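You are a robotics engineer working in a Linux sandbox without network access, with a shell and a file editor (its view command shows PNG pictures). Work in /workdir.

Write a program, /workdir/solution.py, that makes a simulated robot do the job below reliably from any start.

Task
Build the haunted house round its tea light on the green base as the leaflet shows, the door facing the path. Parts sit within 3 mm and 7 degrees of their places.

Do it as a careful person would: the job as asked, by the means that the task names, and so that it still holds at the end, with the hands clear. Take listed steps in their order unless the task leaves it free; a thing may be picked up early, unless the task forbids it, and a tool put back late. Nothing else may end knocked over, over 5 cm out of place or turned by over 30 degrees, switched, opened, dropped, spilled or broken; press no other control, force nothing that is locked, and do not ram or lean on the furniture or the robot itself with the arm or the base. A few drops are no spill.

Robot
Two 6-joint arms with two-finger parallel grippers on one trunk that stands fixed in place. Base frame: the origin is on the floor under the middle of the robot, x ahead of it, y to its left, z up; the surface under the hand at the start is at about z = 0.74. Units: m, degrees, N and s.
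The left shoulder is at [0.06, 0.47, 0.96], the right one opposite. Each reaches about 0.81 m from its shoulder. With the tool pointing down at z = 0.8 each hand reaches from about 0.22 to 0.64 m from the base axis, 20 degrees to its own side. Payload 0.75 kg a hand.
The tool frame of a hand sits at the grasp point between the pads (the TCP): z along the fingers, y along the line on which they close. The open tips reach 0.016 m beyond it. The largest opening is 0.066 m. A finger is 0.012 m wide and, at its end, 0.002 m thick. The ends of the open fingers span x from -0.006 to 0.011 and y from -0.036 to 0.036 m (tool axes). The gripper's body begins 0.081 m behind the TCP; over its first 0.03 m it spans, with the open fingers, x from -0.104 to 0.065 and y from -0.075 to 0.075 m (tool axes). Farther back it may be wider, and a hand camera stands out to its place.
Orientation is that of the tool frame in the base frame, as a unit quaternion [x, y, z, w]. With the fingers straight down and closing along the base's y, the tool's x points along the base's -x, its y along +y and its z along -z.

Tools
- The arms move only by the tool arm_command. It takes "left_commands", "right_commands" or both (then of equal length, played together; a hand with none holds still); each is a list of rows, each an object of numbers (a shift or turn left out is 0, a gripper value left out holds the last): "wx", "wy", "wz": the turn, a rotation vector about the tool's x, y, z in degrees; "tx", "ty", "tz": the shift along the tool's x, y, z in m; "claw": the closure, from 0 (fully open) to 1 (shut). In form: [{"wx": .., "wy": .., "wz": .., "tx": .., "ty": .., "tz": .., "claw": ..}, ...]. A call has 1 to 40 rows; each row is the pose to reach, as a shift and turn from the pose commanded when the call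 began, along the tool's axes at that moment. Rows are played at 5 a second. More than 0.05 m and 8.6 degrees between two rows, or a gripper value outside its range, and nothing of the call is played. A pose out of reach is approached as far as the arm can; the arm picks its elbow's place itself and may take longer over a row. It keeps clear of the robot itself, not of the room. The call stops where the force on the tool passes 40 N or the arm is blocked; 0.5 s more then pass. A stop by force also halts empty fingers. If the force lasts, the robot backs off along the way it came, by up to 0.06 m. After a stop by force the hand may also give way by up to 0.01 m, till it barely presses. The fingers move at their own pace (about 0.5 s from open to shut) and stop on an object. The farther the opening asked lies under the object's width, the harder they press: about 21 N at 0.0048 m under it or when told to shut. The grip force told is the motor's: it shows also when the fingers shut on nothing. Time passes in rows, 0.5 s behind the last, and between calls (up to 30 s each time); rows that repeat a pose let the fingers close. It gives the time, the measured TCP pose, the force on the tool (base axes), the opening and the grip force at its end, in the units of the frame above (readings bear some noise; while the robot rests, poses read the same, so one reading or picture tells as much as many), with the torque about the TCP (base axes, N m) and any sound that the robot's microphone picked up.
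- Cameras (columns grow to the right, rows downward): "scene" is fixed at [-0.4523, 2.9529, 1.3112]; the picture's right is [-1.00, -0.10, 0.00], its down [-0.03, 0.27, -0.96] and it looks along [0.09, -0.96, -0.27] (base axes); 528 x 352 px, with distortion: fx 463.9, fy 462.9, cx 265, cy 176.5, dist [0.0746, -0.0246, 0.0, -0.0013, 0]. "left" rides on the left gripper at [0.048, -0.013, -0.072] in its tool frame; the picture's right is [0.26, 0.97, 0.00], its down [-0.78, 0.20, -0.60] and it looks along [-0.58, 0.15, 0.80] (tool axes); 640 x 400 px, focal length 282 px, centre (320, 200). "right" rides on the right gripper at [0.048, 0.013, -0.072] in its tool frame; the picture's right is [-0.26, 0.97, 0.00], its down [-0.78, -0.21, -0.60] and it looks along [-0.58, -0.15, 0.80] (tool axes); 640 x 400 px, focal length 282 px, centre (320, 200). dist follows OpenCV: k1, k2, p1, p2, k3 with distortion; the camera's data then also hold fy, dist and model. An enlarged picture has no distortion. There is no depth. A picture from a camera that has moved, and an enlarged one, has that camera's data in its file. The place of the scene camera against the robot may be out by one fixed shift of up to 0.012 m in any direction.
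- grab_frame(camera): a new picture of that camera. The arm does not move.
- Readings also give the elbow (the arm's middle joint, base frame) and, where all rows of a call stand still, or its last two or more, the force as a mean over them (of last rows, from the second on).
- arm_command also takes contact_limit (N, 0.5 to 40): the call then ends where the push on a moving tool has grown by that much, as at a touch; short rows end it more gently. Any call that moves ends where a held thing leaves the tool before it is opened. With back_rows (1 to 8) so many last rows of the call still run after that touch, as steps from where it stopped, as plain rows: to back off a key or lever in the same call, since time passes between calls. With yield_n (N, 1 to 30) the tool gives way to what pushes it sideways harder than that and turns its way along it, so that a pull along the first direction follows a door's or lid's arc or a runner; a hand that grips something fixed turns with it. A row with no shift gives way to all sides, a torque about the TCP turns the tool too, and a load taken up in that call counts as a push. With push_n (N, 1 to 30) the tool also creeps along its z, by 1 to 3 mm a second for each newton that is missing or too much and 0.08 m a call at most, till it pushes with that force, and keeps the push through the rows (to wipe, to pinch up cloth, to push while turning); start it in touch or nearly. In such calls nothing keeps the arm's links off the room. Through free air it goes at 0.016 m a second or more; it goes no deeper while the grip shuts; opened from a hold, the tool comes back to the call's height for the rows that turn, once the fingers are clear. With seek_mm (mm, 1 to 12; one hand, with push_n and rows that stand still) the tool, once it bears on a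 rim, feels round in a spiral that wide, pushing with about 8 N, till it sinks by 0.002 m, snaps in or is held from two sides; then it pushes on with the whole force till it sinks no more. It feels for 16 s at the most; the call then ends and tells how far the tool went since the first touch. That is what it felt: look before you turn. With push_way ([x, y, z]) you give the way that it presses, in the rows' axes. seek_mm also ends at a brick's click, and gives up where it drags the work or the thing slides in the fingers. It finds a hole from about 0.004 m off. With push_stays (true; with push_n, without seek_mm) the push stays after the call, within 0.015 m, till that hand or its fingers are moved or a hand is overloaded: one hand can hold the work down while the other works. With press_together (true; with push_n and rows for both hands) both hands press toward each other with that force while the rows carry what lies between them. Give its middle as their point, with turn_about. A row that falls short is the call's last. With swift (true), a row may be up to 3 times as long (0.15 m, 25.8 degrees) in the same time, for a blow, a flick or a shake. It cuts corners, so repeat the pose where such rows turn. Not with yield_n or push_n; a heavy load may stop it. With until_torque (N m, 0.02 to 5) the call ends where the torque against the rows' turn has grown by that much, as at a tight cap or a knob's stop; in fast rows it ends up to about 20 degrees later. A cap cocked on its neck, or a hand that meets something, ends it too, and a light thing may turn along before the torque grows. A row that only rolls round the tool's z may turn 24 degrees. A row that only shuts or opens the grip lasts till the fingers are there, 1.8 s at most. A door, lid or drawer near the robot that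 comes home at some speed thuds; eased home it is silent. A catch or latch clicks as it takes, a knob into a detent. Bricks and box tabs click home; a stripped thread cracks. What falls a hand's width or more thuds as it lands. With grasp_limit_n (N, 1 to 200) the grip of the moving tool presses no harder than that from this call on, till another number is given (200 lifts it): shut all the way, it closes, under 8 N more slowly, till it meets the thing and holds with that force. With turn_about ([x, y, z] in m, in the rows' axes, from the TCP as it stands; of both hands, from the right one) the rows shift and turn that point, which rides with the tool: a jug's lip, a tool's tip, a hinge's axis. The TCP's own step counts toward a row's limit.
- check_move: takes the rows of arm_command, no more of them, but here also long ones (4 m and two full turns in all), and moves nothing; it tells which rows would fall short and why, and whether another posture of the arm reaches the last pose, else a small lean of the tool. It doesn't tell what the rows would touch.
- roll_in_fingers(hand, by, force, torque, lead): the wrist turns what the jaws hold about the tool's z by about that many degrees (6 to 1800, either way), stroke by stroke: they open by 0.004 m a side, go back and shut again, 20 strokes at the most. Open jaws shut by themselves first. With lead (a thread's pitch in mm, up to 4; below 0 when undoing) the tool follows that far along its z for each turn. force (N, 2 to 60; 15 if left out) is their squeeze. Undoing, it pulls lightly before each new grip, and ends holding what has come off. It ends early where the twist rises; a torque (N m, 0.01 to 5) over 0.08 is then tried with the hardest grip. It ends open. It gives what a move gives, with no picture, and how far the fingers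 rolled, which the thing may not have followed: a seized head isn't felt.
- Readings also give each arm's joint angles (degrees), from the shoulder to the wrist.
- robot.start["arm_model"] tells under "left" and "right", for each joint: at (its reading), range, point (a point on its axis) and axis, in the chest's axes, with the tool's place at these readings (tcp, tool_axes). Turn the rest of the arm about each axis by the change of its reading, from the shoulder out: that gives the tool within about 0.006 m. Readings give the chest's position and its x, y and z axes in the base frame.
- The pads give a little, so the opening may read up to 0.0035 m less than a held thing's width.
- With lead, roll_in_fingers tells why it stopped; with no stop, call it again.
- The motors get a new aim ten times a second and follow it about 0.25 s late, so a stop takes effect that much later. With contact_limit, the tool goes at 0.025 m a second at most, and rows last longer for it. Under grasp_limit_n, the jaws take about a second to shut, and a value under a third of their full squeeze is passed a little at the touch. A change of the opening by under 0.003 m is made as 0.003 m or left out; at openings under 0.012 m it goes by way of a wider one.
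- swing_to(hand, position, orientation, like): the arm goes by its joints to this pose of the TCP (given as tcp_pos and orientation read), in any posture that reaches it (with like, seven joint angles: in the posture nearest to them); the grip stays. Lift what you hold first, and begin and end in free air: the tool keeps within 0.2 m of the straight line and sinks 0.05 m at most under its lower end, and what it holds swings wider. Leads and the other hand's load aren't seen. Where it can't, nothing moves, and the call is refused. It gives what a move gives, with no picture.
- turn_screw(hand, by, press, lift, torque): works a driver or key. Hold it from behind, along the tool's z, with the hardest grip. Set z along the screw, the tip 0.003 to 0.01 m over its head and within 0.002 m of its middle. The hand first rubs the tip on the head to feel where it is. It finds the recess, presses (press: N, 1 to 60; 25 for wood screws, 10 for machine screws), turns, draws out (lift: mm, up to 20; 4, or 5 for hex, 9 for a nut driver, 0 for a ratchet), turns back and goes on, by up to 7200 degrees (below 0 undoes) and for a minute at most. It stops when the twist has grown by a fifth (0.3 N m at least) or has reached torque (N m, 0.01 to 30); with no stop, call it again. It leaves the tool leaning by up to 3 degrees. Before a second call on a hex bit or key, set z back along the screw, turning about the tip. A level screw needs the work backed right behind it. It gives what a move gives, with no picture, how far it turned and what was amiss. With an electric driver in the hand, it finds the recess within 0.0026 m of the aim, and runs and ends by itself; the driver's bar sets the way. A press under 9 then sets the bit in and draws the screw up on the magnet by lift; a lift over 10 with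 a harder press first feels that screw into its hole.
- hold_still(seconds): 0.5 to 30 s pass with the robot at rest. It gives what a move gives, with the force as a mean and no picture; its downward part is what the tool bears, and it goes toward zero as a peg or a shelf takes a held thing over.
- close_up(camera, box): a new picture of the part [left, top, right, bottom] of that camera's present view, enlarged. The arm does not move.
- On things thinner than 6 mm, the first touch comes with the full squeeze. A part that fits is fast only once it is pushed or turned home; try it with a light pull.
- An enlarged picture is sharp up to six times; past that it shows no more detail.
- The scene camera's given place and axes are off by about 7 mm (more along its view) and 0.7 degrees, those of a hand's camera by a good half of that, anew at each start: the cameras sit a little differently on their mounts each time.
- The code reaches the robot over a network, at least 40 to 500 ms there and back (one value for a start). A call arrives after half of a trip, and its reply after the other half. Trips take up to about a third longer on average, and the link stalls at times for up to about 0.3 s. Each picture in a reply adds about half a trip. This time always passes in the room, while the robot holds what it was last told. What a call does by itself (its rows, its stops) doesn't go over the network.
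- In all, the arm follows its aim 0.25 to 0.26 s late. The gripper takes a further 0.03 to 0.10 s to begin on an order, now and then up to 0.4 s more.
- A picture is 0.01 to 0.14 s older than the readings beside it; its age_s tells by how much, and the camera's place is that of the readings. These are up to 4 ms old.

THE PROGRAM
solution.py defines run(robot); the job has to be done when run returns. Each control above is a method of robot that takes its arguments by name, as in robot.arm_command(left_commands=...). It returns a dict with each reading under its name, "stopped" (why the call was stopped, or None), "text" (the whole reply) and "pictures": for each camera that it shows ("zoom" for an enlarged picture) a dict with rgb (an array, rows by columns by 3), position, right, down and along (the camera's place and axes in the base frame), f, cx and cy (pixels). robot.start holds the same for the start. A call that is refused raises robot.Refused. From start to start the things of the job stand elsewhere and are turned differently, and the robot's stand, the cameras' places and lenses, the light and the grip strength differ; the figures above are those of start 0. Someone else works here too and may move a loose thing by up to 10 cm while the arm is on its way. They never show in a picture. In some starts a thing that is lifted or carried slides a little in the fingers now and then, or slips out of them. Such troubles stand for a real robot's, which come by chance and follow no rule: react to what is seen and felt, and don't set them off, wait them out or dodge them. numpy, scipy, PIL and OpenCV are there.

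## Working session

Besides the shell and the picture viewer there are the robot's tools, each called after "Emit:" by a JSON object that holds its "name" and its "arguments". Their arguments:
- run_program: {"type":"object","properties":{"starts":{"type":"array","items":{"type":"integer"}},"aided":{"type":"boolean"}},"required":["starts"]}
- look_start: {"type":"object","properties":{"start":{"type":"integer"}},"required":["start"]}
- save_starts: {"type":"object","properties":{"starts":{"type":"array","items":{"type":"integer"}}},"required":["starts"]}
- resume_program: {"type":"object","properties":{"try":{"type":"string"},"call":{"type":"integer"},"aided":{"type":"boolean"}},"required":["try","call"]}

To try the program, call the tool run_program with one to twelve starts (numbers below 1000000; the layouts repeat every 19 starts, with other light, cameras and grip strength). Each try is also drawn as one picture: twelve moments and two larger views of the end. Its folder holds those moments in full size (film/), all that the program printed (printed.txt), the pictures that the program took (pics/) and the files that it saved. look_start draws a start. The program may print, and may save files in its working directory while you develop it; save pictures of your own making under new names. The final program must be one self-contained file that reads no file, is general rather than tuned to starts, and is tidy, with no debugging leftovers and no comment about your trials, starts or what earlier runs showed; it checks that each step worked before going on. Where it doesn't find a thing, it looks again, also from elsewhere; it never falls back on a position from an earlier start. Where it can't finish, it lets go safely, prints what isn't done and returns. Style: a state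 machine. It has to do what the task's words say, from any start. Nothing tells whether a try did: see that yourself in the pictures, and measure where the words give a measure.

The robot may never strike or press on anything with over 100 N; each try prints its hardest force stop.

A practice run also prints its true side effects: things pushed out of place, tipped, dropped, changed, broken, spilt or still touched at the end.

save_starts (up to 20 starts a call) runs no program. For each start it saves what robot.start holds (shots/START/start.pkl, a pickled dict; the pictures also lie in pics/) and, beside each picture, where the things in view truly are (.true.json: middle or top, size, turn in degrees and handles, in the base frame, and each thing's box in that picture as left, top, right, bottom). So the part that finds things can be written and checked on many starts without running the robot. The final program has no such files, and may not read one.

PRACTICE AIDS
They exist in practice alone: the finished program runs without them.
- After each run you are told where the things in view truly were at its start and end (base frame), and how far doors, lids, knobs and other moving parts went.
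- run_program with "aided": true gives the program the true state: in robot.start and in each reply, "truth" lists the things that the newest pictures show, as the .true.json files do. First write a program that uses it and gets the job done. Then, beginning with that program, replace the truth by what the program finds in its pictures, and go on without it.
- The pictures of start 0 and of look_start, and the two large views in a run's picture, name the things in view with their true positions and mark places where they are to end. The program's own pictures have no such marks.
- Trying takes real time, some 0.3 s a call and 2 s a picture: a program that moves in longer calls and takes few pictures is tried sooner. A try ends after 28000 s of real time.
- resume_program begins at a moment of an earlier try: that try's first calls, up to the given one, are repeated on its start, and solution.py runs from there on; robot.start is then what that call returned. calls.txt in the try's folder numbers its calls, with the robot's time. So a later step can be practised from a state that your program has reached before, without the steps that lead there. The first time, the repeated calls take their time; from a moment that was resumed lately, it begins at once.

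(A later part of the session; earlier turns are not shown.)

```bash
cd /workdir && cat src/f_arm.py src/d_kit.py
```

```text
from e_vis import *
#---
# ---------------------------------------------------------------- calibration

class Calibration:
    """The errors of both arms, found from views of the base."""

    DOUBT = np.r_[np.radians([0.6, 0.6, 0.6, 1.2, 1.2, 3.5]), np.tile(np.repeat([3 * MM, 0.4 * DEG], 3), 2)]
    OWN = {'left': np.arange(18), 'right': np.arange(18, 36)}

    def __init__(self):
        self.forget()

    def forget(self):
        self.views = []                         # (side, joints, base as seen, covariance)
        self.adopt(np.zeros(36), None, None)

    def adopt(self, errors, base, cov):
        self.errors, self.base, self.cov = errors, base, cov
        self.chains = {side: Chain(side, errors[self.OWN[side]]) for side in SIDES}

    def rates(self, side, q, seen):
        """The base's pose by one view, its derivatives by the unknowns, and which these are."""
        chain = self.chains[side]
        tool, points, axes = chain.links(q)
        pose = tool @ chain.mount @ seen
        J = np.c_[motion(pose, points, axes), adjoint(inv(pose) @ tool), adjoint(inv(pose) @ chain.root)]
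        return pose, np.c_[J, -np.eye(6)[:, [0, 1, 5]]], np.r_[self.OWN[side], 36:39]

    def add(self, picture, fit):
        """Takes in a view of the base, unless it disagrees with the others."""
        before = self.errors, self.base, self.cov
        if not self.views:
            self.base = levelled(fit.pose)
        self.views.append((picture.side, picture.q, picture.inward @ fit.pose, fit.cov + picture.jitter(fit.pose)))
        agrees = self.solve() < 30
        if not agrees:
            self.views.pop()
            self.adopt(*before)
        return agrees

    def solve(self):
        """Fits all views together and returns the misfit of the last."""
        prior = np.r_[np.tile(self.DOUBT, 2) ** -2.0, 1, 1, 1]
        for _ in range(4):
            H, g = np.diag(prior), prior * np.r_[self.errors, 0, 0, 0]
            for side, q, seen, cov in self.views:
                pose, J, used = self.rates(side, q, seen)
                e, W = untwist(inv(self.base) @ pose), np.linalg.inv(cov)
                H[np.ix_(used, used)] += J.T @ W @ J
                g[used] += J.T @ W @ e
            step = -np.linalg.solve(H, g)
            self.adopt(self.errors + step[:36], self.base @ frame(rz(step[38]), (*step[36:38], 0)), np.linalg.inv(H))
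        return e @ W @ e

    def worth(self, side, q):
        """How much a view of the base from this posture would tell."""
        chain = self.chains[side]
        _, J, used = self.rates(side, q, inv(chain.tool(q) @ chain.mount) @ self.base)
        return np.linalg.slogdet(J @ self.cov[np.ix_(used, used)] @ J.T + spread(0.3, 0.07))[1]


# ---------------------------------------------------------------- an arm

class Trouble(Exception):
    """A move ended early or can't be made."""


class Arm:
    """One arm. Its frames are true ones, but `aim`, the commanded one, is as the robot reckons."""

    # How far each joint stays beyond its aim while its angle rises and while it falls.
    LAG = np.radians([[-0.14, 0.35, -0.05, -0.15, -0.21, -0.16], [0.14, 2.4, 0.75, 0.15, 0.21, 0.16]])
    READ = [0, 1, 3, 4, 5, 6]
    berth = 0.03                                # room to be left round it

    def __init__(self, robot, side, calibration):
        self.robot, self.side, self.calibration, self.plain = robot, side, calibration, Chain(side)
        self.signs = np.array([-1, 1, 1, -1, 1, -1]) if side == 'left' else np.ones(6)
        self.note(robot.start)
        self.aim, self.lag = self.plain.tool(self.q), self.LAG
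        self.skew = robot.start['pictures'][side]['position'] - (self.aim @ self.plain.mount)[:3, 3]
        self.opening, self.load, self.white = self.width, None, np.float32([185, 175, 165])

    def note(self, reply):
        side = self.side
        read = frame(Rotation.from_quat(reply[side + '_orientation']).as_matrix(), reply[side + '_tcp_pos'])
        self.q = self.plain.sharpen(np.radians(reply[side + '_joint angles'])[self.READ] * self.signs, read)
        self.width, self.borne = reply[side + '_width'], reply[side + '_contact_force'][2]

    @property
    def chain(self):
        return self.calibration.chains[self.side]

    @property
    def pose(self):
        return self.chain.tool(self.q)

    @property
    def shape(self):
        return self.shape_at(self.q)

    def shape_at(self, q):
        tool, points, _ = self.chain.links(q)
        return arm_shape(apply(inv(tool), points[2])).join(finger_shape(self.opening), np.eye(4))

    def balls(self):
        """Balls round the hand and what it holds, in the tool's frame."""
        if not self.load:
            return np.unique(np.r_[hand_balls(self.opening), hand_balls(WIDEST)], axis=0)
        held = self.load.kind.balls
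        return np.r_[hand_balls(self.opening), np.c_[apply(self.load.place, held[:, :3]), held[:, 3]]]

    def swing(self, posture):
        """Goes by the joints, which also makes the commanded pose a known one."""
        q, like = posture - self.LAG.mean(0), np.zeros(7)
        self.aim, self.lag = self.plain.tool(q), self.LAG
        like[self.READ] = np.degrees(q) * self.signs
        self.note(self.robot.swing_to(hand=self.side, position=self.aim[:3, 3].tolist(), like=like.tolist(),
                                      orientation=Rotation.from_matrix(self.aim[:3, :3]).as_quat().tolist()))

    def play(self, aims, opening=None):
        """Commands these poses in turn; an opening of 0 grips, and leaves the fingers as they stop."""
        for first in range(0, len(aims), 40):
            part = aims[first:first + 40]
            values = (untwist(inv(self.aim) @ part) / np.r_[1, 1, 1, DEG, DEG, DEG]).round(7).tolist()
            rows = [dict(zip(('tx', 'ty', 'tz', 'wx', 'wy', 'wz'), v)) for v in values]
            if opening is not None:
                rows = [dict(row, claw=float(np.clip(1 - opening / WIDEST, 0, 1))) for row in rows]
            reply = self.robot.arm_command(**{self.side + '_commands': rows})
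            self.note(reply)
            self.aim = part[-1]
            if opening is not None:
                self.opening = opening or self.width + MM
            if reply['stopped'] or np.abs(self.q - self.plain.joints(self.aim)).max() > 8 * DEG:
                self.swing(self.q)
                raise Trouble(reply['stopped'] or 'the arm fell short')
            if self.load and not self.holds():
                raise Trouble(f'the {self.load.kind.name} has slipped out')

    def holds(self):
        return self.width > max(1.5 * MM, 0.5 * self.opening - MM)

    def grip(self, opening):
        self.play(self.aim[None], opening)

    def relax(self):
        """Aims where the arm is, so that it presses on nothing."""
        self.play(self.plain.tool(np.linspace(self.plain.joints(self.aim), self.q - self.lag.mean(0), 3)[1:]))

    def travel(self, route, pace=0.04, opening=None):
        """Goes through these postures, straight in the joints, aiming off by their lag."""
        corners, q = [self.plain.joints(self.aim)], self.q
        for goal in route:
            lag = np.where(np.abs(goal - q) < 0.1 * DEG, np.clip(q - corners[-1], *self.LAG), np.where(goal > q, *self.LAG))
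            corners += [q - lag, goal - lag]
            q = goal
        dense = np.concatenate([np.linspace(a, b, 30) for a, b in zip(corners, corners[1:])])
        frames = self.plain.tool(dense)
        moves = untwist(inv(frames[:-1]) @ frames[1:])
        gone = np.r_[0, np.cumsum(np.maximum(norm(moves[:, :3]) / pace, norm(moves[:, 3:]) / (3.3 * pace)) + 1e-9)]
        rows = np.arange(1, np.ceil(gone[-1]) + 3)
        speed = np.minimum(np.minimum(rows, rows[::-1]), 3)
        at = np.r_[np.cumsum(speed) / speed.sum(), 1] * gone[-1]
        self.lag = self.LAG
        self.play(self.plain.tool(np.array([np.interp(at, gone, joint) for joint in dense.T]).T), opening)

    def glide(self, goal):
        """Goes slowly and straight to a tool frame close by."""
        here = self.pose
        self.travel(self.chain.joints(here @ twist(np.linspace(0, untwist(inv(here) @ goal), 5)[1:])), 0.012)

    def shift_for(self, tip, goal):
        """The shift of the aim that is likeliest to bring a point of the tool to the goal, given
        the joints' slack, and that the arm strays the more the farther its aim is shifted."""
        best = goal - apply(self.pose, tip)
        aimed = self.plain.joints(shift(best) @ self.aim)
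        tool, points, axes = self.plain.links(aimed)
        per_shift = np.linalg.solve(motion(shift(tool[:3, 3]), points, axes), np.eye(6)[:, :3]).T
        offset, near, heading = aimed - best @ per_shift, np.clip(self.q, *(aimed + self.lag)), rz(aimed[0]).T
        tool, points, axes = self.chain.links(near)
        at, astray = apply(tool, tip), unit([[1, 1, 1], [1, -1, -1], [-1, 1, -1], [-1, -1, 1]]) @ heading
        for spans, counts in (((7, 3, 26), (15, 5, 35)), ((0.8, 0.9, 1), (7, 7, 7))):
            ways = best + MM * grid(*[np.linspace(-a, a, n) for a, n in zip(spans, counts)]) @ heading
            strays = np.sqrt(0.3 * MM * np.minimum(norm(ways) + MM, 7 * MM))
            q = offset + (ways + strays[:, None] * astray[:, None]) @ per_shift
            miss = at + (np.clip(self.q, q + self.lag[0], q + self.lag[1]) - near) @ np.cross(axes, at - points) - goal
            best = ways[((miss ** 2).sum(-1).mean(0) + 0.005 * MM * norm(ways)).argmin()]
        return best

    def slide(self, tip, goal):
        """Brings a point of the tool to the goal without turning the aim, which is the arm's
        quietest way to move, and learns the joints' lag on the way."""
        way, before = self.shift_for(tip, goal), self.q
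        rows = int(max(norm(goal - apply(self.pose, tip)) / (5 * MM), norm(way) / 0.04)) + 1
        self.play(shift(np.linspace(0, way, rows + 1)[1:]) @ self.aim)
        lag, moved = self.q - self.plain.joints(self.aim), self.q - before
        self.lag = self.lag + np.where(np.abs(moved) > 0.08 * DEG, (lag - np.where(moved > 0, *self.lag)) / 2, 0)
        self.lag = self.lag + lag - np.clip(lag, *self.lag)

    def home_in(self, tip, goal, within):
        """Comes down to the goal in ever smaller steps, till the point is that close or is borne."""
        free = self.borne
        for tries in range(10):
            miss = apply(self.pose, tip) - goal
            if max(norm(miss[:2]) / within, abs(miss[2]) / (1.3 * MM)) < max(tries / 4, 1) or self.borne - free > 7:
                break
            self.slide(tip, drawn(frame(self.pose[:3, :3], goal), np.clip(0.4 * miss[2] - 2 * MM, 0, 10 * MM))[:3, 3])

    def lower(self, tip, goal, entry):
        """Lets a point of the tool down to the goal, in small steps near a rim that lies `entry`
        over it, and stops where something bears the tool. Tells the height that is left."""
        miss, free, urge, leeway = apply(self.pose, tip) - goal, self.borne, 0.0, 0.8 * MM
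        for _ in range(30):
            over = miss[2] - entry
            inside = over < -2 * MM
            if over > 2 * MM:
                free = self.borne
            if miss[2] < 0.8 * MM or self.borne - free > (7 if inside else 3.5) or urge > (5 if inside else 3) * MM:
                break
            step = min(miss[2], 15 * MM, -2 * over) if inside else max(1.3 * MM, 0.45 * over, over - 12 * MM)
            astray = norm(miss[:2]) > leeway and over > -0.5 * MM and over - step < 1.5 * MM
            if astray:
                step, leeway = max(over - 1.5 * MM, 0), leeway + 0.08 * MM
            self.slide(tip, goal + (miss[2] - step - urge * (not astray)) * UP)
            before, miss = miss, apply(self.pose, tip) - goal
            urge = 0.0 if before[2] - miss[2] > 0.4 * MM else urge + 0.8 * MM * (not astray)
        return miss[2]

    def view(self, q=None):
        return View(self.chain.tool(self.q if q is None else q), self.chain.mount, finger_shape(self.opening))

    def picture(self, points=None, border=0.0):
        """A new picture, enlarged to these points with a border round them."""
        zoom, view = 1, self.view()
        if points is not None:
            uv = view.project(points)
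            pad = border * view.scale(points.mean(0))
            low, high = np.clip([uv.min(0) - pad, uv.max(0) + pad], 0, view.size)
            zoom = min(*view.size / np.maximum(high - low, 1), 5, 3.3 / MM / view.scale(points.mean(0)))
        if zoom < 1.2:
            data = self.robot.grab_frame(camera=self.side)['pictures'][self.side]
        else:
            half = view.size / zoom / 2
            middle = np.clip((low + high) / 2, half, view.size - half)
            box = np.r_[middle - half, middle + half].round().astype(int).tolist()
            data = self.robot.close_up(camera=self.side, box=box)['pictures']['zoom']
        u, _, vt = np.linalg.svd(np.c_[data['right'], data['down'], data['along']])
        q = self.plain.sharpen(self.q, frame(u @ vt, data['position'] - self.skew) @ inv(self.plain.mount))
        picture = Picture(data, self.side, q, self.chain.tool(q), self.chain.mount, view.fingers, self.white)
        self.white = picture.white
        return picture
from c_body import *
#---
# ---------------------------------------------------------------- the kit

def spot(x=0.0, y=0.0, z=0.0, turn=0.0):
    """A frame given in mm and degrees about z."""
    return frame(rz(turn * DEG), np.array([x, y, z]) * MM)


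def pinch(width, x=0.0, y=0.0, z=0.0, turn=0.0, cost=0.0, most=180, roll=0.0):
    """A place to hold a thing: the pads meet there along y, turned about z and rolled about x,
    and the hand may come in up to `most` degrees from straight above."""
    frames = [spot(x, y, z, turn) @ frame(rx(roll * DEG) @ ry(a * DEG) @ DOWN @ rz(flip)) @ shift(-PAD)
              for a in range(-most, most + 1, 10) for flip in (0, np.pi)]
    return [(T, width * MM, cost) for T in frames]


def resting_poses(shape, turns):
    """The ways in which the shape lies on a table, over the origin: upright first, and if it is
    round, on its rim as well."""
    centre, downs = shape.filling(shape.radius / 12).mean(0), [-UP] + [np.eye(3)[0]] * (len(turns) > 4)
    for plane in ConvexHull(shape.corners).equations:
        down, depth = plane[:3], -plane[:3] @ centre - plane[3]
        flat = (shape.corners - centre) @ laid(down).T
        support = cv2.convexHull(flat[flat[:, 2] < 0.4 * MM - depth, :2].astype(np.float32))
        if (cv2.pointPolygonTest(support, (0, 0), True) > 0.09 * depth + 0.5 * MM
                and (turns[:, :3, :3] @ down @ np.transpose(downs)).max() < np.cos(12 * DEG)):
            downs.append(down)
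    return [grounded(shape, laid(down)) for down in downs]


def grounded(shape, R):
    """The pose in which the shape, turned by R, stands over the origin and just reaches down to it."""
    pose = frame(R) @ shift(-shape.middle)
    return raised(pose, -apply(pose, shape.corners)[:, 2].min())


def laid(down):
    """A rotation that turns this direction down."""
    return ry(np.arccos(np.clip(-down[2], -1, 1))) @ rz(-np.arctan2(down[1], down[0]) * (abs(down[2]) < 0.999))


class Kind:
    """What all things of one kind share. Each stands on the origin of its frame, front to -y."""

    def __init__(self, name, shape, colours, turns=1, pinches=(), entry=10):
        self.name, self.shape, self.colours = name, shape, colours
        self.turns = frame(rz(np.arange(turns) * 2 * np.pi / turns))     # leave it the same
        self.entry = entry * MM                 # how far it goes into its seat
        grips = sum(pinches, [])
        self.grips, self.widths, self.costs = (np.array([g[k] for g in grips]) for k in range(3))
        self.rests = resting_poses(shape, self.turns) if grips else [np.eye(4)]
        inner = shape.filling(max(10 * MM, shape.radius / 20))
        outer = np.unique(np.r_[shape.corners, shape.edges[:, :2].mean(1)].round(3), axis=0)
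        outer = outer[np.unique(np.floor(outer / (5 * MM)), axis=0, return_index=True)[1]]
        self.balls = np.r_[np.c_[inner, np.full(len(inner), 4 * MM)], np.c_[outer, np.full(len(outer), MM)]]


def peg(w, d, top):
    return [level(rect(w - 2.2, d - 2.2), 0), level(rect(w, d), 2.5), level(rect(w, d), top)]


def plate(w, d, r):
    return Shape().loft(level(rect(w, d, r=r), 0), level(rect(w, d, r=r), 14))


def base_kind():
    shape = plate(190, 150, 12)
    for x, y in grid((-36, 36), (-16, 56)):
        shape.mark(level(rect(17, 17, x, y), 14))
    shape.mark(level(circle(22.5, 0, 20), 18)).mark(level(circle(19.3, 0, 20), 18))
    shape.lump(level(circle(22.5, 0, 20, 16), 13), level(circle(22.5, 0, 20, 16), 18))
    for x, y in ((0, -30), (3, -45), (-2, -60)):
        shape.mark(level(rect(22, 11, x, y, 3), 14.4))
    shape.mark(level(rect(19, 9, -66, -50), 14)).mark(level(rect(27, 9, 62, -50), 14))
    webs = [(55, 0, y, 90, 0) for y in (-16, 56)] + [(55, x, 20, 0, 0) for x in (-36, 36)]
    webs += [(50.5, x, y, 90, 0.2) for x, y in grid((-69.75, 69.75), (-16, 56))]
    webs += [(10.5, x, 69.75, 0, 0.25) for x in (-36, 36)] + [(20.5, x, -64.75, 0, 0.4) for x in (-66, 62)]
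    kind = Kind('base', shape, ['green'], 1, [pinch(w, x, y, 8, turn, cost, 40) for w, x, y, turn, cost in webs])
    kind.grips, kind.rests = above(kind.grips @ shift(-6 * MM * UP), 8.5 * MM), kind.rests[:1]
    return kind


def leaflet_kind():
    sheet = Shape().loft(upright(rect(420, 297, 0, 148.5), 0), upright(rect(420, 297, 0, 148.5), 1))
    prints = [[(-194.5, 214.5), (-163.5, 239), (-107, 217), (-135, 191)], rect(88, 67.5, 150, 43, 5)]
    for outline in prints + [rect(400, 259.5, 0, 136), rect(200, 259.5, 0, 136), rect(400, 87, 0, 136.5)]:
        sheet.mark(upright(np.array(outline), 0), np.array([0.0, -1, 0]))
    return Kind('leaflet', Shape().join(sheet, frame(rx(-28.5 * DEG), (0, 0, 5 * MM))), ['green', 'cream'])


def post_rack_kind():
    shape = plate(170, 150, 5)
    for x in (10, 55):
        shape.mark(level(rect(13, 13, x, -58), 14))
    return Kind('post holder', shape, ['grey'])


def light_kind():
    shape = Shape()
    shape.loft(*[level(circle(r), z) for r, z in ((17.5, 0), (18.5, 1), (18.5, 16), (17.5, 17))], marked=False)
    flame = ((2.3, 17), (4.3, 22.3), (3.7, 27.9), (0.6, 36))
    shape.loft(*[level(circle(r, n=12), z) for r, z in flame], marked=False)
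    pinches = [pinch(37, z=15.5, turn=a, most=60) for a in range(0, 180, 30)]
    pinches += [pinch(37, z=10, turn=a, cost=0.5) for a in (0, 90)]
    return Kind('tea light', shape, ['cream', 'orange'], 12, pinches, 4)


def post_kind():
    shape = Shape().loft(*peg(16, 16, 10), ends=(True, False))
    for w, x, y in [(8, 0, 0)] + [(5.1, x, y) for x, y in grid((-5.45, 5.45), (-5.45, 5.45))]:
        rings = [level(rect(w - less, w - less, x, y), z) for less, z in ((0, 10), (0, 74.1), (2.4, 76))]
        shape.loft(*rings, ends=(False, True))
    pinches = [pinch(16, z=z, turn=a, cost=cost) for a in (0, 90) for z, cost in ((62, 0), (68, 0.05), (45, 0.2), (25, 0.4), (6, 0.5))]
    return Kind('post', shape, ['dark'], 4, pinches)


def wall_pinches():
    faces = [pinch(5, z=55), pinch(5, z=60, cost=0.1)] + [pinch(5, x, 0, z, cost=0.5) for x, z in grid((-22, 22), (9, 55))]
    edges = [pinch(63, z=z, turn=90, cost=1) for z in (14, 32, 50)]
    return faces + edges + [pinch(64, x, 0, 32, cost=1.5, roll=90) for x in (-20, 20)]


def wall_kind():
    shape = Shape().loft(level(rect(63, 5), 0), level(rect(63, 5), 64))
    for x in (-12, 12):
        shape.mark_faces(arch(19, 16, 50, x), 2.7)
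    return Kind('window wall', shape, ['purple', 'orange'], 2, wall_pinches(), 66)


def door_kind():
    doorway = arch(24, 0, 42.2)
    shape = Shape().cutout(np.vstack([doorway, [[-31.5, 0], [-31.5, 64], [31.5, 64], [31.5, 0]]]), 5)
    shape.mark_faces(arch(28, 0, 44.2), 2.7, closed=False)
    jambs = [pinch(19.5, 21.75, 0, z, 90, 0.6) for z in (10, 24)] + [pinch(22, z=53, cost=0.8, roll=90)]
    return Kind('door wall', shape, ['purple', 'orange'], 2, wall_pinches() + jambs, 66)


def storey_kind():
    skirt, box = rect(100, 100), rect(58, 44)
    shape = Shape().loft(level(skirt, 0), level(skirt, 9), level(box, 19), convex=False)
    shape.lump(level(skirt, 6), level(skirt, 9), level(box, 19))
    for turn in np.radians([0, 90, 180, 270]):
        shape.lump(*[level(rect(100, 5.2, 0, 47.4), z) @ rz(turn) for z in (0, 6)])
    shape.loft(level(box, 19), level(box, 53.7), level(rect(55, 41), 56), ends=(False, True))
    for x in (-16, 0, 16):
        shape.mark_faces(arch(9, 26, 44, x), 22.2)
    shape.mark_faces(arch(9, 26, 44), 29.2, 90 * DEG).mark(level(rect(89.5, 89.5), 0), -UP)
    pinches = [pinch(44, z=44), pinch(58, z=44, turn=90, cost=0.25)]
    pinches += [pinch(5.2, 0, 47.4, -3.4, cost=1), pinch(5.2, 47.4, 0, -3.4, 90, 1)]
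    return Kind('upper storey', shape, ['purple', 'dark', 'orange'], 2, pinches, 6)


def roof_kind():
    eaves, ridge = rect(78, 56), rect(78, 20)
    shape = Shape().loft(level(eaves, 0), level(eaves, 9), level(ridge, 26))
    shape.loft(level(ridge, 26), level(ridge, 36), ends=(False, True))
    for w, d, x in ((13, 13, -26), (15, 9, 0), (13, 13, 26)):
        shape.mark(level(rect(w, d, x), 36))
    shape.mark(level(rect(59, 45), 0), -UP)
    pinches = [pinch(20, z=34), pinch(56, z=11, cost=0.3), pinch(36, 33, 0, 18, cost=0.6, roll=90)]
    pinches += [pinch(20, 26, 0, 34, cost=0.6), pinch(56, 26, 0, 6, cost=0.6)]
    return Kind('roof', shape, ['dark', 'grey'], 2, pinches, 6)


def chimney_kind():
    shape = Shape().loft(*peg(12, 12, 22), ends=(True, False))
    cap = ((13.6, 0.35, 22), (15, 0.7, 22.7), (15, 0.7, 31.3), (13.6, 0.35, 32))
    shape.loft(*[level(rect(w, w, r=r, n=2), z) for w, r, z in cap], marked=False).mark(level(rect(9, 9), 32.1))
    pinches = [pinch(w, z=27, turn=a + b, cost=cost) for w, a, cost in ((15, 0, 0), (21, 45, 0.5)) for b in (0, 90)]
    pinches += [pinch(32, z=16, turn=a, cost=0.5, most=30, roll=90) for a in range(0, 360, 90)]
    pinches += [pinch(12, z=7, turn=a, cost=0.3) for a in (0, 90)]
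    return Kind('chimney', shape, ['red'], 4, pinches)


def bat_kind():
    wing = [(4.5, 11), (4.5, 42), (5, 44), (9, 42.6), (13, 48.4), (19, 47.4), (21, 53.4), (26, 58.2),
            (13, 62), (4.9, 54.3), (4.5, 62), (0, 57.3)]
    shape = Shape().loft(*peg(14, 8, 11)).cutout(mirrored(wing), 8)
    for x in (-2.2, 2.2):
        shape.mark_faces(circle(1.3, x, 53.4, 8), 4.2)
    pinches = [pinch(8, z=50), pinch(8, z=12, cost=0.4), pinch(8, -15, 0, 54, cost=0.5), pinch(8, 15, 0, 54, cost=0.5)]
    pinches += [pinch(width, z=z, turn=90, cost=0.4) for width, z in ((9, 32), (9, 21), (14, 6))]
    return Kind('bat', shape, ['dark'], 1, pinches)


def tree_kind():
    outline = [(9, 11), (4.5, 37), (15.8, 46.6), (15.8, 48.4), (21.8, 57.9), (21.4, 59.7), (18.7, 59.6),
               (12.6, 50), (2.9, 42.7), (5.3, 66), (4.8, 67.8), (1.5, 67.9), (0.8, 65.5), (-1.8, 42.4),
               (-10.1, 50.6), (-11.3, 63.7), (-14.4, 63.4), (-14, 52.5), (-22.2, 54.2), (-22.4, 51.4),
               (-16.4, 49.2), (-4.5, 37), (-9, 11)]
    shape = Shape().loft(*peg(18, 8, 11), ends=(True, False)).cutout(np.array(outline), 8)
    pinches = [pinch(8, z=40), pinch(8, 2, 0, 56, cost=0.1), pinch(8, -14, 0, 54, cost=0.2),
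               pinch(8, 15, 0, 52, cost=0.3), pinch(8, z=12, cost=0.4)]
    pinches += [pinch(11.5, z=30, turn=90, cost=0.6), pinch(18, z=6, turn=90, cost=0.4)]
    return Kind('tree', shape, ['brown'], 1, pinches)


def stone_kind():
    shape = Shape().loft(*peg(26, 8, 3), ends=(True, False)).cutout(arch(26, 2.5, 44), 8)
    cross = [(1.3, 19.6), (1.3, 31.6), (6.5, 31.6), (6.5, 34.4), (1.3, 34.4), (1.3, 38.5)]
    shape.mark_faces(mirrored(cross), 4.1)
    pinches = [pinch(8, z=35), pinch(8, z=40, cost=0.1), pinch(26, z=31, turn=90, cost=0.2)]
    pinches += [pinch(8, z=8, cost=0.4), pinch(26, z=9, turn=90, cost=0.4), pinch(44, z=22, cost=0.8, roll=90)]
    return Kind('gravestone', shape, ['grey'], 1, pinches)


DECK = Kind('deck of the robot', Shape().lump(*[level(rect(440, 1240, -40), z) for z in (775, 834)]), [])
BASE, LEAFLET = base_kind(), leaflet_kind()
POST_RACK, WALL_RACK = post_rack_kind(), Kind('wall holder', plate(82, 130, 5), ['grey'])
LIGHT, POST, WALL, DOOR = light_kind(), post_kind(), wall_kind(), door_kind()
STOREY, ROOF, CHIMNEY = storey_kind(), roof_kind(), chimney_kind()
BAT, TREE, STONE = bat_kind(), tree_kind(), stone_kind()

PLATES = BASE, POST_RACK, WALL_RACK
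RACKED = {POST_RACK: [(POST, spot(x, 58, 4)) for x in (-66, -22, 22, 66)]
          + [(TREE, spot(-45, 0, 4)), (BAT, spot(40, 0, 4)), (STONE, spot(-55, -58, 4))],
          WALL_RACK: [(DOOR, spot(0, -48, 4))] + [(WALL, spot(0, y, 4)) for y in (-16, 16, 48)]}

# The leaflet's steps: each part, what it rests on, and where.
STEPS = [[(LIGHT, BASE, spot(0, 20, 14))],
         [(POST, BASE, spot(x, y, 4)) for x, y in grid((-36, 36), (-16, 56))],
         [(WALL, BASE, spot(x, y, 14, a)) for x, y, a in ((-36, 20, 90), (0, 56, 0), (36, 20, 90))],
         [(DOOR, BASE, spot(0, -16, 14))],
         [(STOREY, BASE, spot(0, 20, 74))],
         [(ROOF, STOREY, spot(0, 0, 50))],
         [(CHIMNEY, ROOF, spot(x, 0, 26)) for x in (-26, 26)],
         [(BAT, ROOF, spot(0, 0, 26))],
         [(TREE, BASE, spot(-66, -50, 4)), (STONE, BASE, spot(62, -50, 4))]]
```

```bash
cd /workdir && cat src/e_vis.py src/z_record.py
```

```text
from d_kit import *
#---
# ---------------------------------------------------------------- pictures

# Hue (degrees), saturation and brightness of each colour, taking the table for white.
COLOURS = {'green': ((75, 130), (0.33, 1), (0.15, 9)), 'purple': ((240, 305), (0.24, 1), (0.1, 9)),
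           'red': ((-15, 10), (0.33, 1), (0.2, 9)), 'brown': ((8, 35), (0.28, 1), (0.1, 0.7)),
           'orange': ((12, 60), (0.3, 1), (0.4, 9)), 'dark': ((-40, 320), (0, 0.5), (0, 0.45)),
           'grey': ((-40, 320), (0, 0.2), (0.3, 0.8)), 'cream': ((-40, 320), (0, 0.3), (1.1, 9)),
           'table': ((-40, 320), (0, 0.17), (0.62, 1.25))}
WORKTOP = np.array([[0.2, -0.56], [0.78, 0.56]])


class View:
    """What a hand camera sees from one pose of its tool."""

    def __init__(self, tool, mount, fingers):
        self.f, self.centre, self.size = FOCAL, np.array([319.5, 199.5]), np.array([640, 400])
        self.fingers, self.blockers = fingers, []
        self.put(tool, mount)

    def put(self, tool, mount):
        self.tool, self.camera = tool, tool @ mount
        self.eye, self.inward = self.camera[:3, 3], inv(self.camera)

    def among(self, bodies):
        """The same view with these bodies in the way, too."""
        view = copy.copy(self)
        view.blockers = self.blockers + [(body.shape, body.pose) for body in bodies]
        return view

    def project(self, points):
        P = apply(self.inward, points)
        return P[..., :2] / np.maximum(P[..., 2:], 1e-3) * self.f + self.centre

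    def onto(self, uv, height=TABLE):
        """Where the rays through these pixels come down to a height, or else end far off."""
        xy = (np.asarray(uv, float) - self.centre) / self.f
        rays = xy @ self.camera[:3, :2].T + self.camera[:3, 2]
        return self.eye + rays / np.maximum(rays[..., 2:] / (height - self.eye[2]), 0.5)

    def scale(self, point):
        """Pixels to the metre at this point."""
        return self.f / np.maximum(apply(self.inward, point)[..., 2], 0.02)

    def sees(self, points):
        uv = self.project(points)
        seen = ((uv >= 3) & (uv <= self.size - 4)).all(-1) & (apply(self.inward, points)[:, 2] > 0.02)
        for shape, pose in [(self.fingers, self.tool)] + self.blockers:
            if seen.any():
                back = inv(pose)
                margin = MM if shape is self.fingers else 0.2 * MM
                seen[seen] = ~shape.hides(apply(back, self.eye), apply(back, points[seen]), margin)
        return seen

    def edge_points(self, shape, pose, spacing=6.0):
        """Points on the shape's visible edges (own frame), their normals in the picture,
        and whether they lie on its outline, where the normal points outward."""
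        eye = apply(inv(pose), self.eye)
        a, b, n1, n2 = shape.edges.transpose(1, 0, 2)
        sight = unit(eye - (a + b) / 2)
        f1, f2 = (n1 * sight).sum(1), (n2 * sight).sum(1)
        outline = (f1 > 0) != (f2 > 0)
        shown = outline | (shape.marked & (np.minimum(f1, f2) > 0.1))
        run = self.project(apply(pose, b)) - self.project(apply(pose, a))
        due = np.where(shown & (norm(run) > 0.7), np.minimum(norm(run), 1500) / spacing, 0)
        count = np.diff(np.r_[0, np.cumsum(due)].round()).astype(int)
        k = np.repeat(np.arange(len(a)), count)
        s = (np.arange(len(k)) - np.repeat(np.cumsum(count) - count, count) + 0.5) / count[k]
        points = a[k] + s[:, None] * (b - a)[k]
        seen = self.sees(apply(pose, points))
        seen[seen] = ~shape.hides(eye, points[seen], -0.3 * MM)
        k, points = k[seen], points[seen]
        normals = unit(run)[k][:, ::-1] * [1, -1]
        outward = self.project(apply(pose, points + 1e-4 * (n1 + n2)[k])) - self.project(apply(pose, points))
        normals[(outward * normals).sum(1) < 0] *= -1
        return points, normals, outline[k]

    def rates(self, pose, points, normals):
        """How fast these edge points move along their normals as the pose is twisted."""
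        seen = self.inward @ pose
        P = apply(seen, points)
        grad = np.c_[normals, -(P[:, :2] * normals).sum(1) / P[:, 2]] * (self.f / P[:, 2:]) @ seen[:3, :3]
        return np.c_[grad, np.cross(points, grad)]

    def jitter(self, pose):
        """The covariance that the doubt about the camera's own pose lends to a pose seen by it."""
        lever = adjoint(inv(pose) @ self.camera)
        return lever @ spread(0.2, 0.05) @ lever.T


class Picture(View):
    def __init__(self, data, side, q, tool, mount, fingers, white):
        super().__init__(tool, mount, fingers)
        self.side, self.q = side, q
        self.rgb = np.ascontiguousarray(np.asarray(data['rgb'])[..., :3])
        self.f, self.centre = float(data['f']), np.array([data['cx'], data['cy']], float) - 0.5
        self.size = np.array(self.rgb.shape[1::-1])
        self.smooth = cv2.GaussianBlur(self.rgb.astype(np.float32), (0, 0), 0.8)
        self.white = self.table_colour(white)
        self.hsv = cv2.cvtColor(cv2.GaussianBlur(self.smooth, (0, 0), 0.8) / self.white, cv2.COLOR_RGB2HSV)
        self.hsv[self.hsv[..., 0] > 320, 0] -= 360
        self.hsv[..., 2] /= self.shade()

    def pixels(self, step):
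        return np.stack(np.meshgrid(*[np.arange(step // 2, n, step) for n in self.size]), -1)

    def colour_at(self, uv):
        return cv2.remap(self.smooth, uv.astype(np.float32), None, cv2.INTER_LINEAR, borderMode=cv2.BORDER_REPLICATE)

    def table_colour(self, earlier):
        uv = self.pixels(8)
        at = self.onto(uv)[..., :2]
        colours = self.colour_at(uv)[((at > WORKTOP[0]) & (at < WORKTOP[1])).all(-1)]
        ratios = colours / earlier
        pale = colours[(ratios.min(1) > 0.7 * ratios.max(1)) & (ratios.max(1) > 0.55)]
        return np.median(pale[pale.sum(1) >= np.median(pale.sum(1))], 0) if len(pale) > 200 else earlier

    def shade(self):
        """How bright the table is round each pixel."""
        bright = self.hsv[4::8, 4::8, 2]
        pale = np.float32((self.hsv[4::8, 4::8, 1] < 0.17) & (bright > 0.55))
        weight, total = (cv2.GaussianBlur(image, (0, 0), self.f / 80) + 0.02 for image in (pale, pale * bright))
        return cv2.resize(total / weight, tuple(self.size))

    def mask(self, colours):
        return np.any([cv2.inRange(self.hsv, *np.array(COLOURS[name], float).T) for name in colours], 0)

    def shows(self, colours, uv):
        """Which of these pixels have one of the colours."""
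        u, v = np.clip(uv.round().astype(int), 0, self.size - 1).T
        return self.mask(colours)[v, u]

    def hints(self, shape, colours, places):
        """The few among these places on the table where such a thing may stand, the likeliest first."""
        uv = self.pixels(4)
        free = self.sees(self.onto(uv).reshape(-1, 3)).reshape(uv.shape[:2]).astype(np.uint8)
        free = cv2.resize(cv2.erode(free, np.ones((3, 3))), tuple(self.size), interpolation=cv2.INTER_NEAREST)
        sums = np.dstack([cv2.integral(free), cv2.integral(free * self.mask(colours))])
        middles = places + UP * shape.middle[2]
        at, half = self.project(middles), 0.6 * shape.radius * self.scale(middles)[:, None]

        def box(half):
            (a, b), (c, d) = np.clip([at - half, at + half], 0, self.size).round().astype(int).transpose(0, 2, 1)
            return sums[d, c] - sums[d, a] - sums[b, c] + sums[b, a]

        inner, ring = box(half), box(1.9 * half) - box(1.2 * half)
        score = inner[:, 1] / (inner[:, 0] + 1) - 1.5 * ring[:, 1] / (ring[:, 0] + 1)
        score[inner[:, 0] < 2.4 * half[:, 0] ** 2] = 0
        found = []
        while score.max() > 0.1 and len(found) < 3:
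            found.append(places[score.argmax()])
            score[norm(places - found[-1]) < shape.radius] = 0
        return found

    def steps(self, uv, normals, reach):
        """The strongest steps of colour across each point: offsets (px) and strengths."""
        t = np.arange(-reach - 2, reach + 3.0)
        line = uv[:, None] + t[:, None] * normals[:, None]
        colour = sum(self.colour_at(line + k * normals[:, None, ::-1] * [1, -1]) for k in (-1.5, 0, 1.5)) / 3
        g = norm(colour[:, 2:] - colour[:, :-2]) / 2
        left, mid, right = g[:, :-2], g[:, 1:-1], g[:, 2:]
        peak = np.where((mid > left) & (mid >= right) & (mid > 1.5), mid, 0)
        offset = t[2:-2] + 0.5 * (left - right) / np.minimum(left - 2 * mid + right, -1e-6)
        best = np.argsort(-peak, 1)[:, :4]
        return np.take_along_axis(offset, best, 1), np.take_along_axis(peak, best, 1)


class Trace:
    """A shape's edge points in one picture, each with the steps of colour near it."""

    def __init__(self, picture, shape, pose, reach):
        self.picture = picture
        self.spacing = np.clip(shape.radius * picture.scale(apply(pose, shape.middle)) / 12, 2, 6)
        self.points, self.normals, _ = picture.edge_points(shape, pose, self.spacing)
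        if len(self.points):
            self.uv = picture.project(apply(pose, self.points))
            self.offsets, strengths = picture.steps(self.uv, self.normals, reach)
            self.trust = strengths / (strengths + 5) * np.sqrt(strengths / np.maximum(strengths[:, :1], 1e-6))

    def misfit(self, pose, scale):
        """How far each point lies from its likeliest step (px), and how much that counts."""
        moved = ((self.picture.project(apply(pose, self.points)) - self.uv) * self.normals).sum(1)
        errors = moved[:, None] - self.offsets
        weights = self.trust * np.clip(1 - (errors / scale) ** 2, 0, 1) ** 2
        return errors[np.arange(len(errors)), weights.argmax(1)], weights.max(1)


class Fit:
    """A shape's pose in some pictures; it is expected near a pose that is good to `cov`."""

    def __init__(self, pictures, shape, pose, cov, expected=None):
        self.pictures, self.shape, self.pose, self.cov = pictures, shape, pose, cov
        self.expected, self.prior = pose if expected is None else expected, np.linalg.inv(cov)
        self.count = self.met = 0               # edge points looked for, and found

    @property
    def share(self):
        return self.met / (self.count + 4)

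    @property
    def good(self):
        return self.share > 0.62 and self.count > 30

    @property
    def worth(self):
        return (self.met / (self.count + 4) - 0.55) * np.sqrt(self.count)

    def tint(self, colours):
        """How much of the shape's rim has these colours in the first picture."""
        picture = self.pictures[0]
        points, normals, outline = picture.edge_points(self.shape, self.pose, 3)
        inside = picture.project(apply(self.pose, points)) - 2.5 * normals
        return picture.shows(colours, inside[outline]).sum() / (outline.sum() + 1)


def fit_edges(fits, doubt):
    """Moves the shapes, which may be off by `doubt`, till their edges lie on those of the
    pictures. All cameras but the first may give a little."""
    cameras = [picture.camera for picture in fits[0].pictures]
    drifts = np.zeros((len(cameras), 6))
    prior = block_diag(*[fit.prior for fit in fits], *[np.linalg.inv(spread(1, 0.15) * (1 if k else 1e-6))
                                                       for k in range(len(cameras))])
    first = int(np.clip(doubt * fits[0].pictures[0].scale(fits[0].pose[:3, 3]), 4, 24))

    def seen(i, k):
        return cameras[k] @ twist(drifts[k]) @ inv(cameras[k]) @ fits[i].pose

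    for reach in sorted({first, (first + 4) // 2, (first + 12) // 4, 4, 3}, reverse=True):
        traces = [(i, k, Trace(picture, fit.shape, seen(i, k), reach))
                  for i, fit in enumerate(fits) for k, picture in enumerate(fit.pictures)]
        for scale in np.array([1.3, 1.0, 0.75, 0.55, 0.5]) * reach:
            H = prior.copy()
            g = prior @ np.r_[[untwist(inv(fit.expected) @ fit.pose) for fit in fits], drifts].ravel()
            tally = np.zeros((len(fits), 2), int)
            for i, k, trace in traces:
                if len(trace.points):
                    pose = seen(i, k)
                    e, w = trace.misfit(pose, scale)
                    J = trace.picture.rates(pose, trace.points, trace.normals)
                    J = np.c_[J, J @ adjoint(inv(pose) @ cameras[k])]
                    weighted = J.T * w * trace.spacing / 1.5 / scale ** 2
                    used = np.r_[6 * i + np.arange(6), 6 * (len(fits) + k) + np.arange(6)]
                    H[np.ix_(used, used)] += weighted @ J
                    g[used] += weighted @ e
                    tally[i] += len(e), ((w > 0.08) & (np.abs(e) < 1.2)).sum()
            cov = np.linalg.inv(H)
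            steps = -(cov @ g).reshape(-1, 6)
            drifts += steps[len(fits):]
            for i, fit in enumerate(fits):
                fit.pose, fit.cov = fit.pose @ twist(steps[i]), cov[6 * i:6 * i + 6, 6 * i:6 * i + 6]
                fit.count, fit.met = tally[i]
    return fits


def search(picture, shape, colours, poses, window, fineness=32):
    """Slides the shape on the level by up to `window` from each of these poses, which lie
    together, to where it suits the picture best. Returns the scores and the poses."""
    scores, poses = np.full(len(poses), -1.0), np.array(poses)
    middle = apply(poses[0], shape.middle)
    scale = picture.scale(middle)
    cell = max(1.0, shape.radius * scale / fineness)
    n = int(np.ceil(window * scale / cell))
    half = int(1.6 * shape.radius * scale / cell) + 5
    corner = picture.project(middle) - (half + n) * cell
    if not np.all(np.abs(corner) < 3000):
        return scores, poses
    warp = np.c_[np.eye(2), -corner] / cell
    size = (2 * (half + n) + 1,) * 2
    small, tint = (cv2.warpAffine(cv2.GaussianBlur(image, (0, 0), 0.45 * cell), warp, size,
                                  borderMode=cv2.BORDER_REPLICATE)
                   for image in (picture.smooth, picture.mask(colours).astype(np.float32)))
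    gy, gx = np.gradient(small, axis=(0, 1))
    across = np.array([norm(gx * np.cos(a) + gy * np.sin(a)) for a in np.arange(8) * np.pi / 8], np.float32)
    most = across.max(0) + 1e-6
    answers = [cv2.blur(cv2.dilate(a, np.ones((3, 3))), (3, 3)) for a in (across / most) ** 8 * most ** 2 / (most ** 2 + 25)]
    windows = sliding_window_view(np.array(answers + [tint]), (2 * n + 1,) * 2, (1, 2))

    def mean(layer, at):
        u, v = np.clip(at.round().astype(int) - n, 0, 2 * half).T
        return windows[layer, v, u].sum(0) / (len(at) + 6)

    for k, pose in enumerate(poses):
        points, normals, outline = picture.edge_points(shape, pose, min(fineness / 12, 2.5) * cell)
        at = (picture.project(apply(pose, points)) - corner) / cell
        way = np.round(np.arctan2(normals[:, 1], normals[:, 0]) * 8 / np.pi).astype(int) % 8
        score = mean(way, at) + 0.4 * mean(8, (at - 1.5 * normals)[outline]) - 0.2 * mean(8, (at + 2 * normals)[outline])
        v, u = np.unravel_index(score.argmax(), score.shape)
        here = apply(pose, shape.middle)
        scores[k] = score.max()
        pose[:3, 3] += picture.onto(picture.project(here) + (np.array([u, v]) - n) * cell, here[2]) - here
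    return scores, poses


def find(picture, shape, colours, poses, window, doubts):
    """The best fit that a search from these poses leads to; `doubts` as for level_spread."""
    scores, poses = search(picture, shape, colours, poses, window)
    return max((fit_edges([Fit([picture], shape, pose, level_spread(pose, *doubts))], shape.radius / 10)[0]
                for pose in poses[np.argsort(-scores)[:4]]), key=lambda fit: fit.worth)


def search_both(pictures, shape, colours, poses, window, fineness):
    """The poses, each put where the searches in two pictures agree, the best first."""
    scores, found = zip(*[search(picture, shape, colours, poses, window, fineness) for picture in pictures])
    middles = apply(np.array(found), shape.middle[None])[..., 0, :]
    rays = unit(middles - [[picture.eye] for picture in pictures])
    across = np.eye(3) * 1.001 - rays[..., None] * rays[..., None, :]
    meeting = np.linalg.solve(across.sum(0), (across @ middles[..., None]).sum(0))[..., 0]
    apart = norm(np.cross(rays, meeting - middles)).sum(0) / shape.radius
    return (shift(meeting - middles[0]) @ found[0])[np.argsort(apart - np.sum(scores, 0))]


def tumble(pictures, shape, colours, near):
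    """Fits, in two pictures, of a shape that lies near this pose at whatever slant."""
    chance, middle, fits = np.random.default_rng(0), shift(shape.middle), []

    def turned(pose, quaternions):
        return np.r_[[pose], pose @ middle @ frame(Rotation.from_quat(quaternions).as_matrix()) @ inv(middle)]

    def jostled(pose, turn, count):
        return turned(pose, np.c_[chance.normal(0, turn * DEG / 2, (count, 3)), np.ones(count)])

    for poses, tries in ((jostled(near, 15, 80), 3), (turned(near, chance.normal(size=(700, 4))), 8)):
        for pose in search_both(pictures, shape, colours, poses, 0.03, 12)[:tries]:
            for fineness, turn in ((16, 10), (24, 5), (32, 2.5)):
                pose = search_both(pictures, shape, colours, jostled(pose, turn, 24), shape.radius / 4, fineness)[0]
            fits += fit_edges([Fit(pictures, shape, pose, spread(5, 8))], shape.radius / 10)
    flipped = turned(max(fits, key=lambda fit: fit.worth).pose, np.eye(4)[:3])[1:]
    return fits + [fit_edges([Fit(pictures, shape, pose, spread(5, 8))], shape.radius / 10)[0] for pose in flipped]
#---
import pickle as _pickle, traceback as _tb, time as _time
_run = run
_T = []
class _Recorder:
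    def __init__(self, robot):
        self.robot, self.Refused, self.start = robot, robot.Refused, robot.start
        self.log = [('start', {}, self.strip(robot.start))]
    def strip(self, r):
        r = dict(r); r['pictures'] = {k: {a: b for a, b in p.items() if a != 'rgb'} for k, p in (r.get('pictures') or {}).items()}
        return r
    def __getattr__(self, name):
        def call(**kw):
            try: r = getattr(self.robot, name)(**kw)
            except self.Refused as e:
                self.log.append((name, kw, str(e))); _note('REFUSED ' + str(e)[:200]); raise
            self.log.append((name, kw, self.strip(r)))
            if r.get('stopped'): _note('STOPPED ' + str(r['stopped'])[:200])
            return r
        return call
def _note(text):
    _T.append(f'{len(_REC.log) - 1:4d} {text}')
def _v(a, k=1000, n=1): return '[' + ' '.join(f'{x * k:.{n}f}' for x in a) + ']'
def _wrap(cls, name, after=None, before=None):
    plain = getattr(cls, name)
    def wrapped(self, *a, **k):
        memo = before(self, *a, **k) if before else None
        out = plain(self, *a, **k)
        if after: after(self, out, memo, *a, **k)
        return out
    setattr(cls, name, wrapped)
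def _state(name):
    def before(self):
        m = self.move
        t = next((r['time_s'] for _, _, r in _REC.log[::-1] if isinstance(r, dict) and 'time_s' in r), 0)
        _note(f'== {name} t={t:.0f} cpu={_time.process_time():.0f}' + (f' {m.thing.kind.name} {m.arm.side} cost {m.cost:.2f} tilt {lean_of((m.seat.pose @ m.grip if m.seat else m.pick) @ frame(DOWN)) / DEG:.0f} w {m.width * 1000:.0f}+{(m.opening - m.width) * 1000:.0f} at {_v(m.thing.pose[:3, 3])} {yaw_of(m.thing.pose) / DEG:.0f} to {_v(m.seat.pose[:3, 3]) if m.seat else "hand"}' if name in ('approach', 'offer') else '') + (f' width {m.arm.width * 1000:.1f}' if name in ('carry', 'drag', 'aim') else ''))
    _wrap(Builder, name, before=before)
for _n in 'survey find_base calibrate search choose approach grasp drag carry offer take_over aim insert release check inspect recover give_up let_go park report'.split(): _state(_n)
def _f(fit): 
    d = untwist(inv(fit.expected) @ fit.pose)
    return f's{fit.share:.2f} n{fit.count} d{_v(d[:3])}{_v(d[3:], 1 / DEG)}'
_FIT = Scout.fit
_wrap(Builder, 'setback', before=lambda s, r, st: _note(f'SETBACK {r}'))
_wrap(Scout, 'fit', lambda s, out, m, things, *a: [_note(f'   fit {t.kind.name}: {_f(f)}') for t, f in zip(things, out)])
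_wrap(Scout, 'refit', lambda s, out, m, t, p: _note(f'   refit {t.kind.name} {out} {_v(t.pose[:3, 3])} {yaw_of(t.pose) / DEG:.1f} lean {lean_of(t.pose) / DEG:.1f}'))
_wrap(Scout, 'study', lambda s, out, m, c, p: _note(f'   study {p.side} {out}'))
_wrap(Scout, 'slid', lambda s, out, m, *a: _note(f'   slid {_f(out)}'))
_wrap(Scout, 'gauge', lambda s, out, m, parts, p: _note('   gauge ' + ' '.join(f'{int(a)}{int(c)}' for a, b, c in out)))
_wrap(Scout, 'candidates', lambda s, out, m, t, p: _note(f'   cand {t.kind.name} ' + ' | '.join(f'{_v(f.pose[:3, 3], n=0)} l{lean_of(f.pose) / DEG:.0f} s{f.share:.2f} w{f.worth:.1f} t{f.tint(s.room.whole(t)[1]):.2f}' for f in out[:3])))
_wrap(Scout, 'confirm', lambda s, out, m, t, p: _note(f'   confirm {t.kind.name} {not t.lost} ' + ('' if t.lost else f'{_v(t.pose[:3, 3])} {yaw_of(t.pose) / DEG:.0f} l{lean_of(t.pose) / DEG:.0f}')))
_wrap(Scout, 'match', lambda s, out, m, p, t, at, rests, w, *a: w == 0.03 and _note(f'      match l{lean_of(out.pose) / DEG:.0f} s{out.share:.2f} n{out.count} w{out.worth:.1f} t{out.tint(s.room.whole(t)[1]):.2f}'))
_STEPS = []
_wrap(Arm, 'slide', lambda s, out, m, tip, goal: _STEPS.append((apply(s.pose, tip), s.borne)))
_wrap(Arm, 'home_in', lambda s, out, m, tip, goal, w: _note(f'   homed {_v(apply(s.pose, tip) - goal, n=2)} in {len(_STEPS)}'), lambda *a: _STEPS.clear())
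_wrap(Arm, 'lower', lambda s, out, m, tip, goal, e: _note(f'   lower e{e * 1000:.0f} left {out * 1000:.1f} n{len(_STEPS)} ' + ' '.join(f'{_v(p - goal - e * UP)}{f:.1f}' for p, f in _STEPS)), lambda *a: _STEPS.clear())
_wrap(Planner, 'way', lambda s, out, m, arm, g: not out and _note(f'   no way {arm.side} {_v(arm.q, 1 / DEG, 0)} {_v(g, 1 / DEG, 0)}'))
_wrap(Scout, 'try_seats', lambda s, out, m, t: _note(f'   try_seats {t.kind.name} {not t.lost}'))
_wrap(Planner, 'low_route', lambda s, out, m, *a: not out and _note('   no low route'))
_tumble = tumble
def tumble(pictures, shape, colours, near):
    fits = _tumble(pictures, shape, colours, near); f = max(fits, key=lambda f: f.worth)
    _note(f'      tumble {_v(f.pose[:3, 3])} l{lean_of(f.pose) / DEG:.0f} s{f.share:.2f} n{f.count} w{f.worth:.1f} t{f.tint(colours):.2f}'); return fits
def _truth(arm):
    b = _B[0]; m = b.move; thing, support = m.thing, m.seat.support
    if not _AIDED or not support or thing.kind in (LIGHT, STOREY, ROOF): return
    things = [thing, support]; points = np.vstack([each.points() for each in things])
    pictures = [b.scout.look(arm), b.scout.look(b.room.other(arm), points, 0.012)]; r = _REC.log[-1][2]
    pad = adjoint(inv(thing.place) @ shift(PAD))
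    fits = _FIT(b.scout, things, pictures, [pad @ spread((3, 1, 3), (2, 5, 2)) @ pad.T, level_spread(support.pose, 3, 2, 0.7, 0.4)], 2 * MM)
    seat = fits[1].pose @ m.seat.spot
    _note(f'   probe{_STAGE[0]} belief {_v((thing.pose - m.seat.pose)[:3, 3])} seen {_v((fits[0].pose - seat)[:3, 3])} part {_v((fits[0].pose - thing.pose)[:3, 3])} seat {_v((seat - m.seat.pose)[:3, 3])} rot {_v(untwist(inv(seat) @ fits[0].pose)[3:], 1 / DEG)} s{fits[0].share:.2f} {fits[1].share:.2f}')
    _TR.append(dict(call=len(_REC.log) - 1, truth=r.get('truth'), kind=thing.kind.name, pose=thing.pose, seat=m.seat.pose, base=b.room.base.pose, support=support.pose, seen=[f.pose for f in fits], spot=m.seat.spot, tool=arm.pose, side=arm.side, borne=arm.borne, stage=_STAGE[0], eye=pictures[1].eye))
_TR, _B, _STAGE, _AIDED = [], [], [0], False
_wrap(Builder, '__init__', lambda s, *a: _B.append(s))
def _st(k, arm): _STAGE[0] = k; _truth(arm)
_wrap(Arm, 'lower', lambda s, out, m, *a: _st(2, s), lambda s, *a: _st(1, s))
_DROPS = 3
def _inject(robot):
    rng = np.random.default_rng(int(abs(robot.start['left_tcp_pos'][0] * 1e4 + robot.start['pictures']['left']['rgb'].mean() * 1e3)))
    kinds = [POST, WALL, DOOR, CHIMNEY, BAT, TREE, STONE]
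    due = [kinds[k] for k in rng.permutation(len(kinds))[:_DROPS]]; play = Arm.play
    def dropping(self, aims, opening=None):
        if self.load and self.load.kind in due and len(aims) >= 9 and norm((aims[-1] - aims[0])[:2, 3]) > 0.06:
            due.remove(self.load.kind); k = int(rng.integers(1, min(len(aims), 37) - 2)); part = aims[:k + 3]
            values = (untwist(inv(self.aim) @ part) / np.r_[1, 1, 1, DEG, DEG, DEG]).round(7).tolist()
            rows = [dict(zip(('tx', 'ty', 'tz', 'wx', 'wy', 'wz'), v)) for v in values]
            for row in rows[k:]: row['claw'] = float(np.clip(1 - (self.opening + 0.008) / WIDEST, 0, 1))
            self.note(self.robot.arm_command(**{self.side + '_commands': rows})); self.aim = part[-1]
            at = self.chain.tool(self.plain.joints(part[k])) @ self.load.place
            _note(f'DROPPED {self.load.kind.name} row {k}/{len(aims)} at {_v(at[:3, 3])}'); print('test drop', self.load.kind.name, _v(at[:3, 3], n=0))
            opening = self.opening; self.note(self.robot.arm_command(**{self.side + '_commands': [{'claw': 1.0}]})); self.swing(self.q)
            raise Trouble('dropped')
        return play(self, aims, opening)
    Arm.play = dropping
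def run(robot):
    global _REC, _AIDED
    _AIDED = 'truth' in robot.start
    if _DROPS: _inject(robot)
    _REC = rec = _Recorder(robot)
    try: _run(rec)
    except Exception: print(_tb.format_exc()[-900:]); _note(_tb.format_exc())
    finally:
        if type(robot).__name__ != 'Replay':
            _pickle.dump(rec.log, open('log.pkl', 'wb')); _pickle.dump(_TR, open('truth.pkl', 'wb')); open('trace.txt', 'w').write('\n'.join(_T) + '\n')
```

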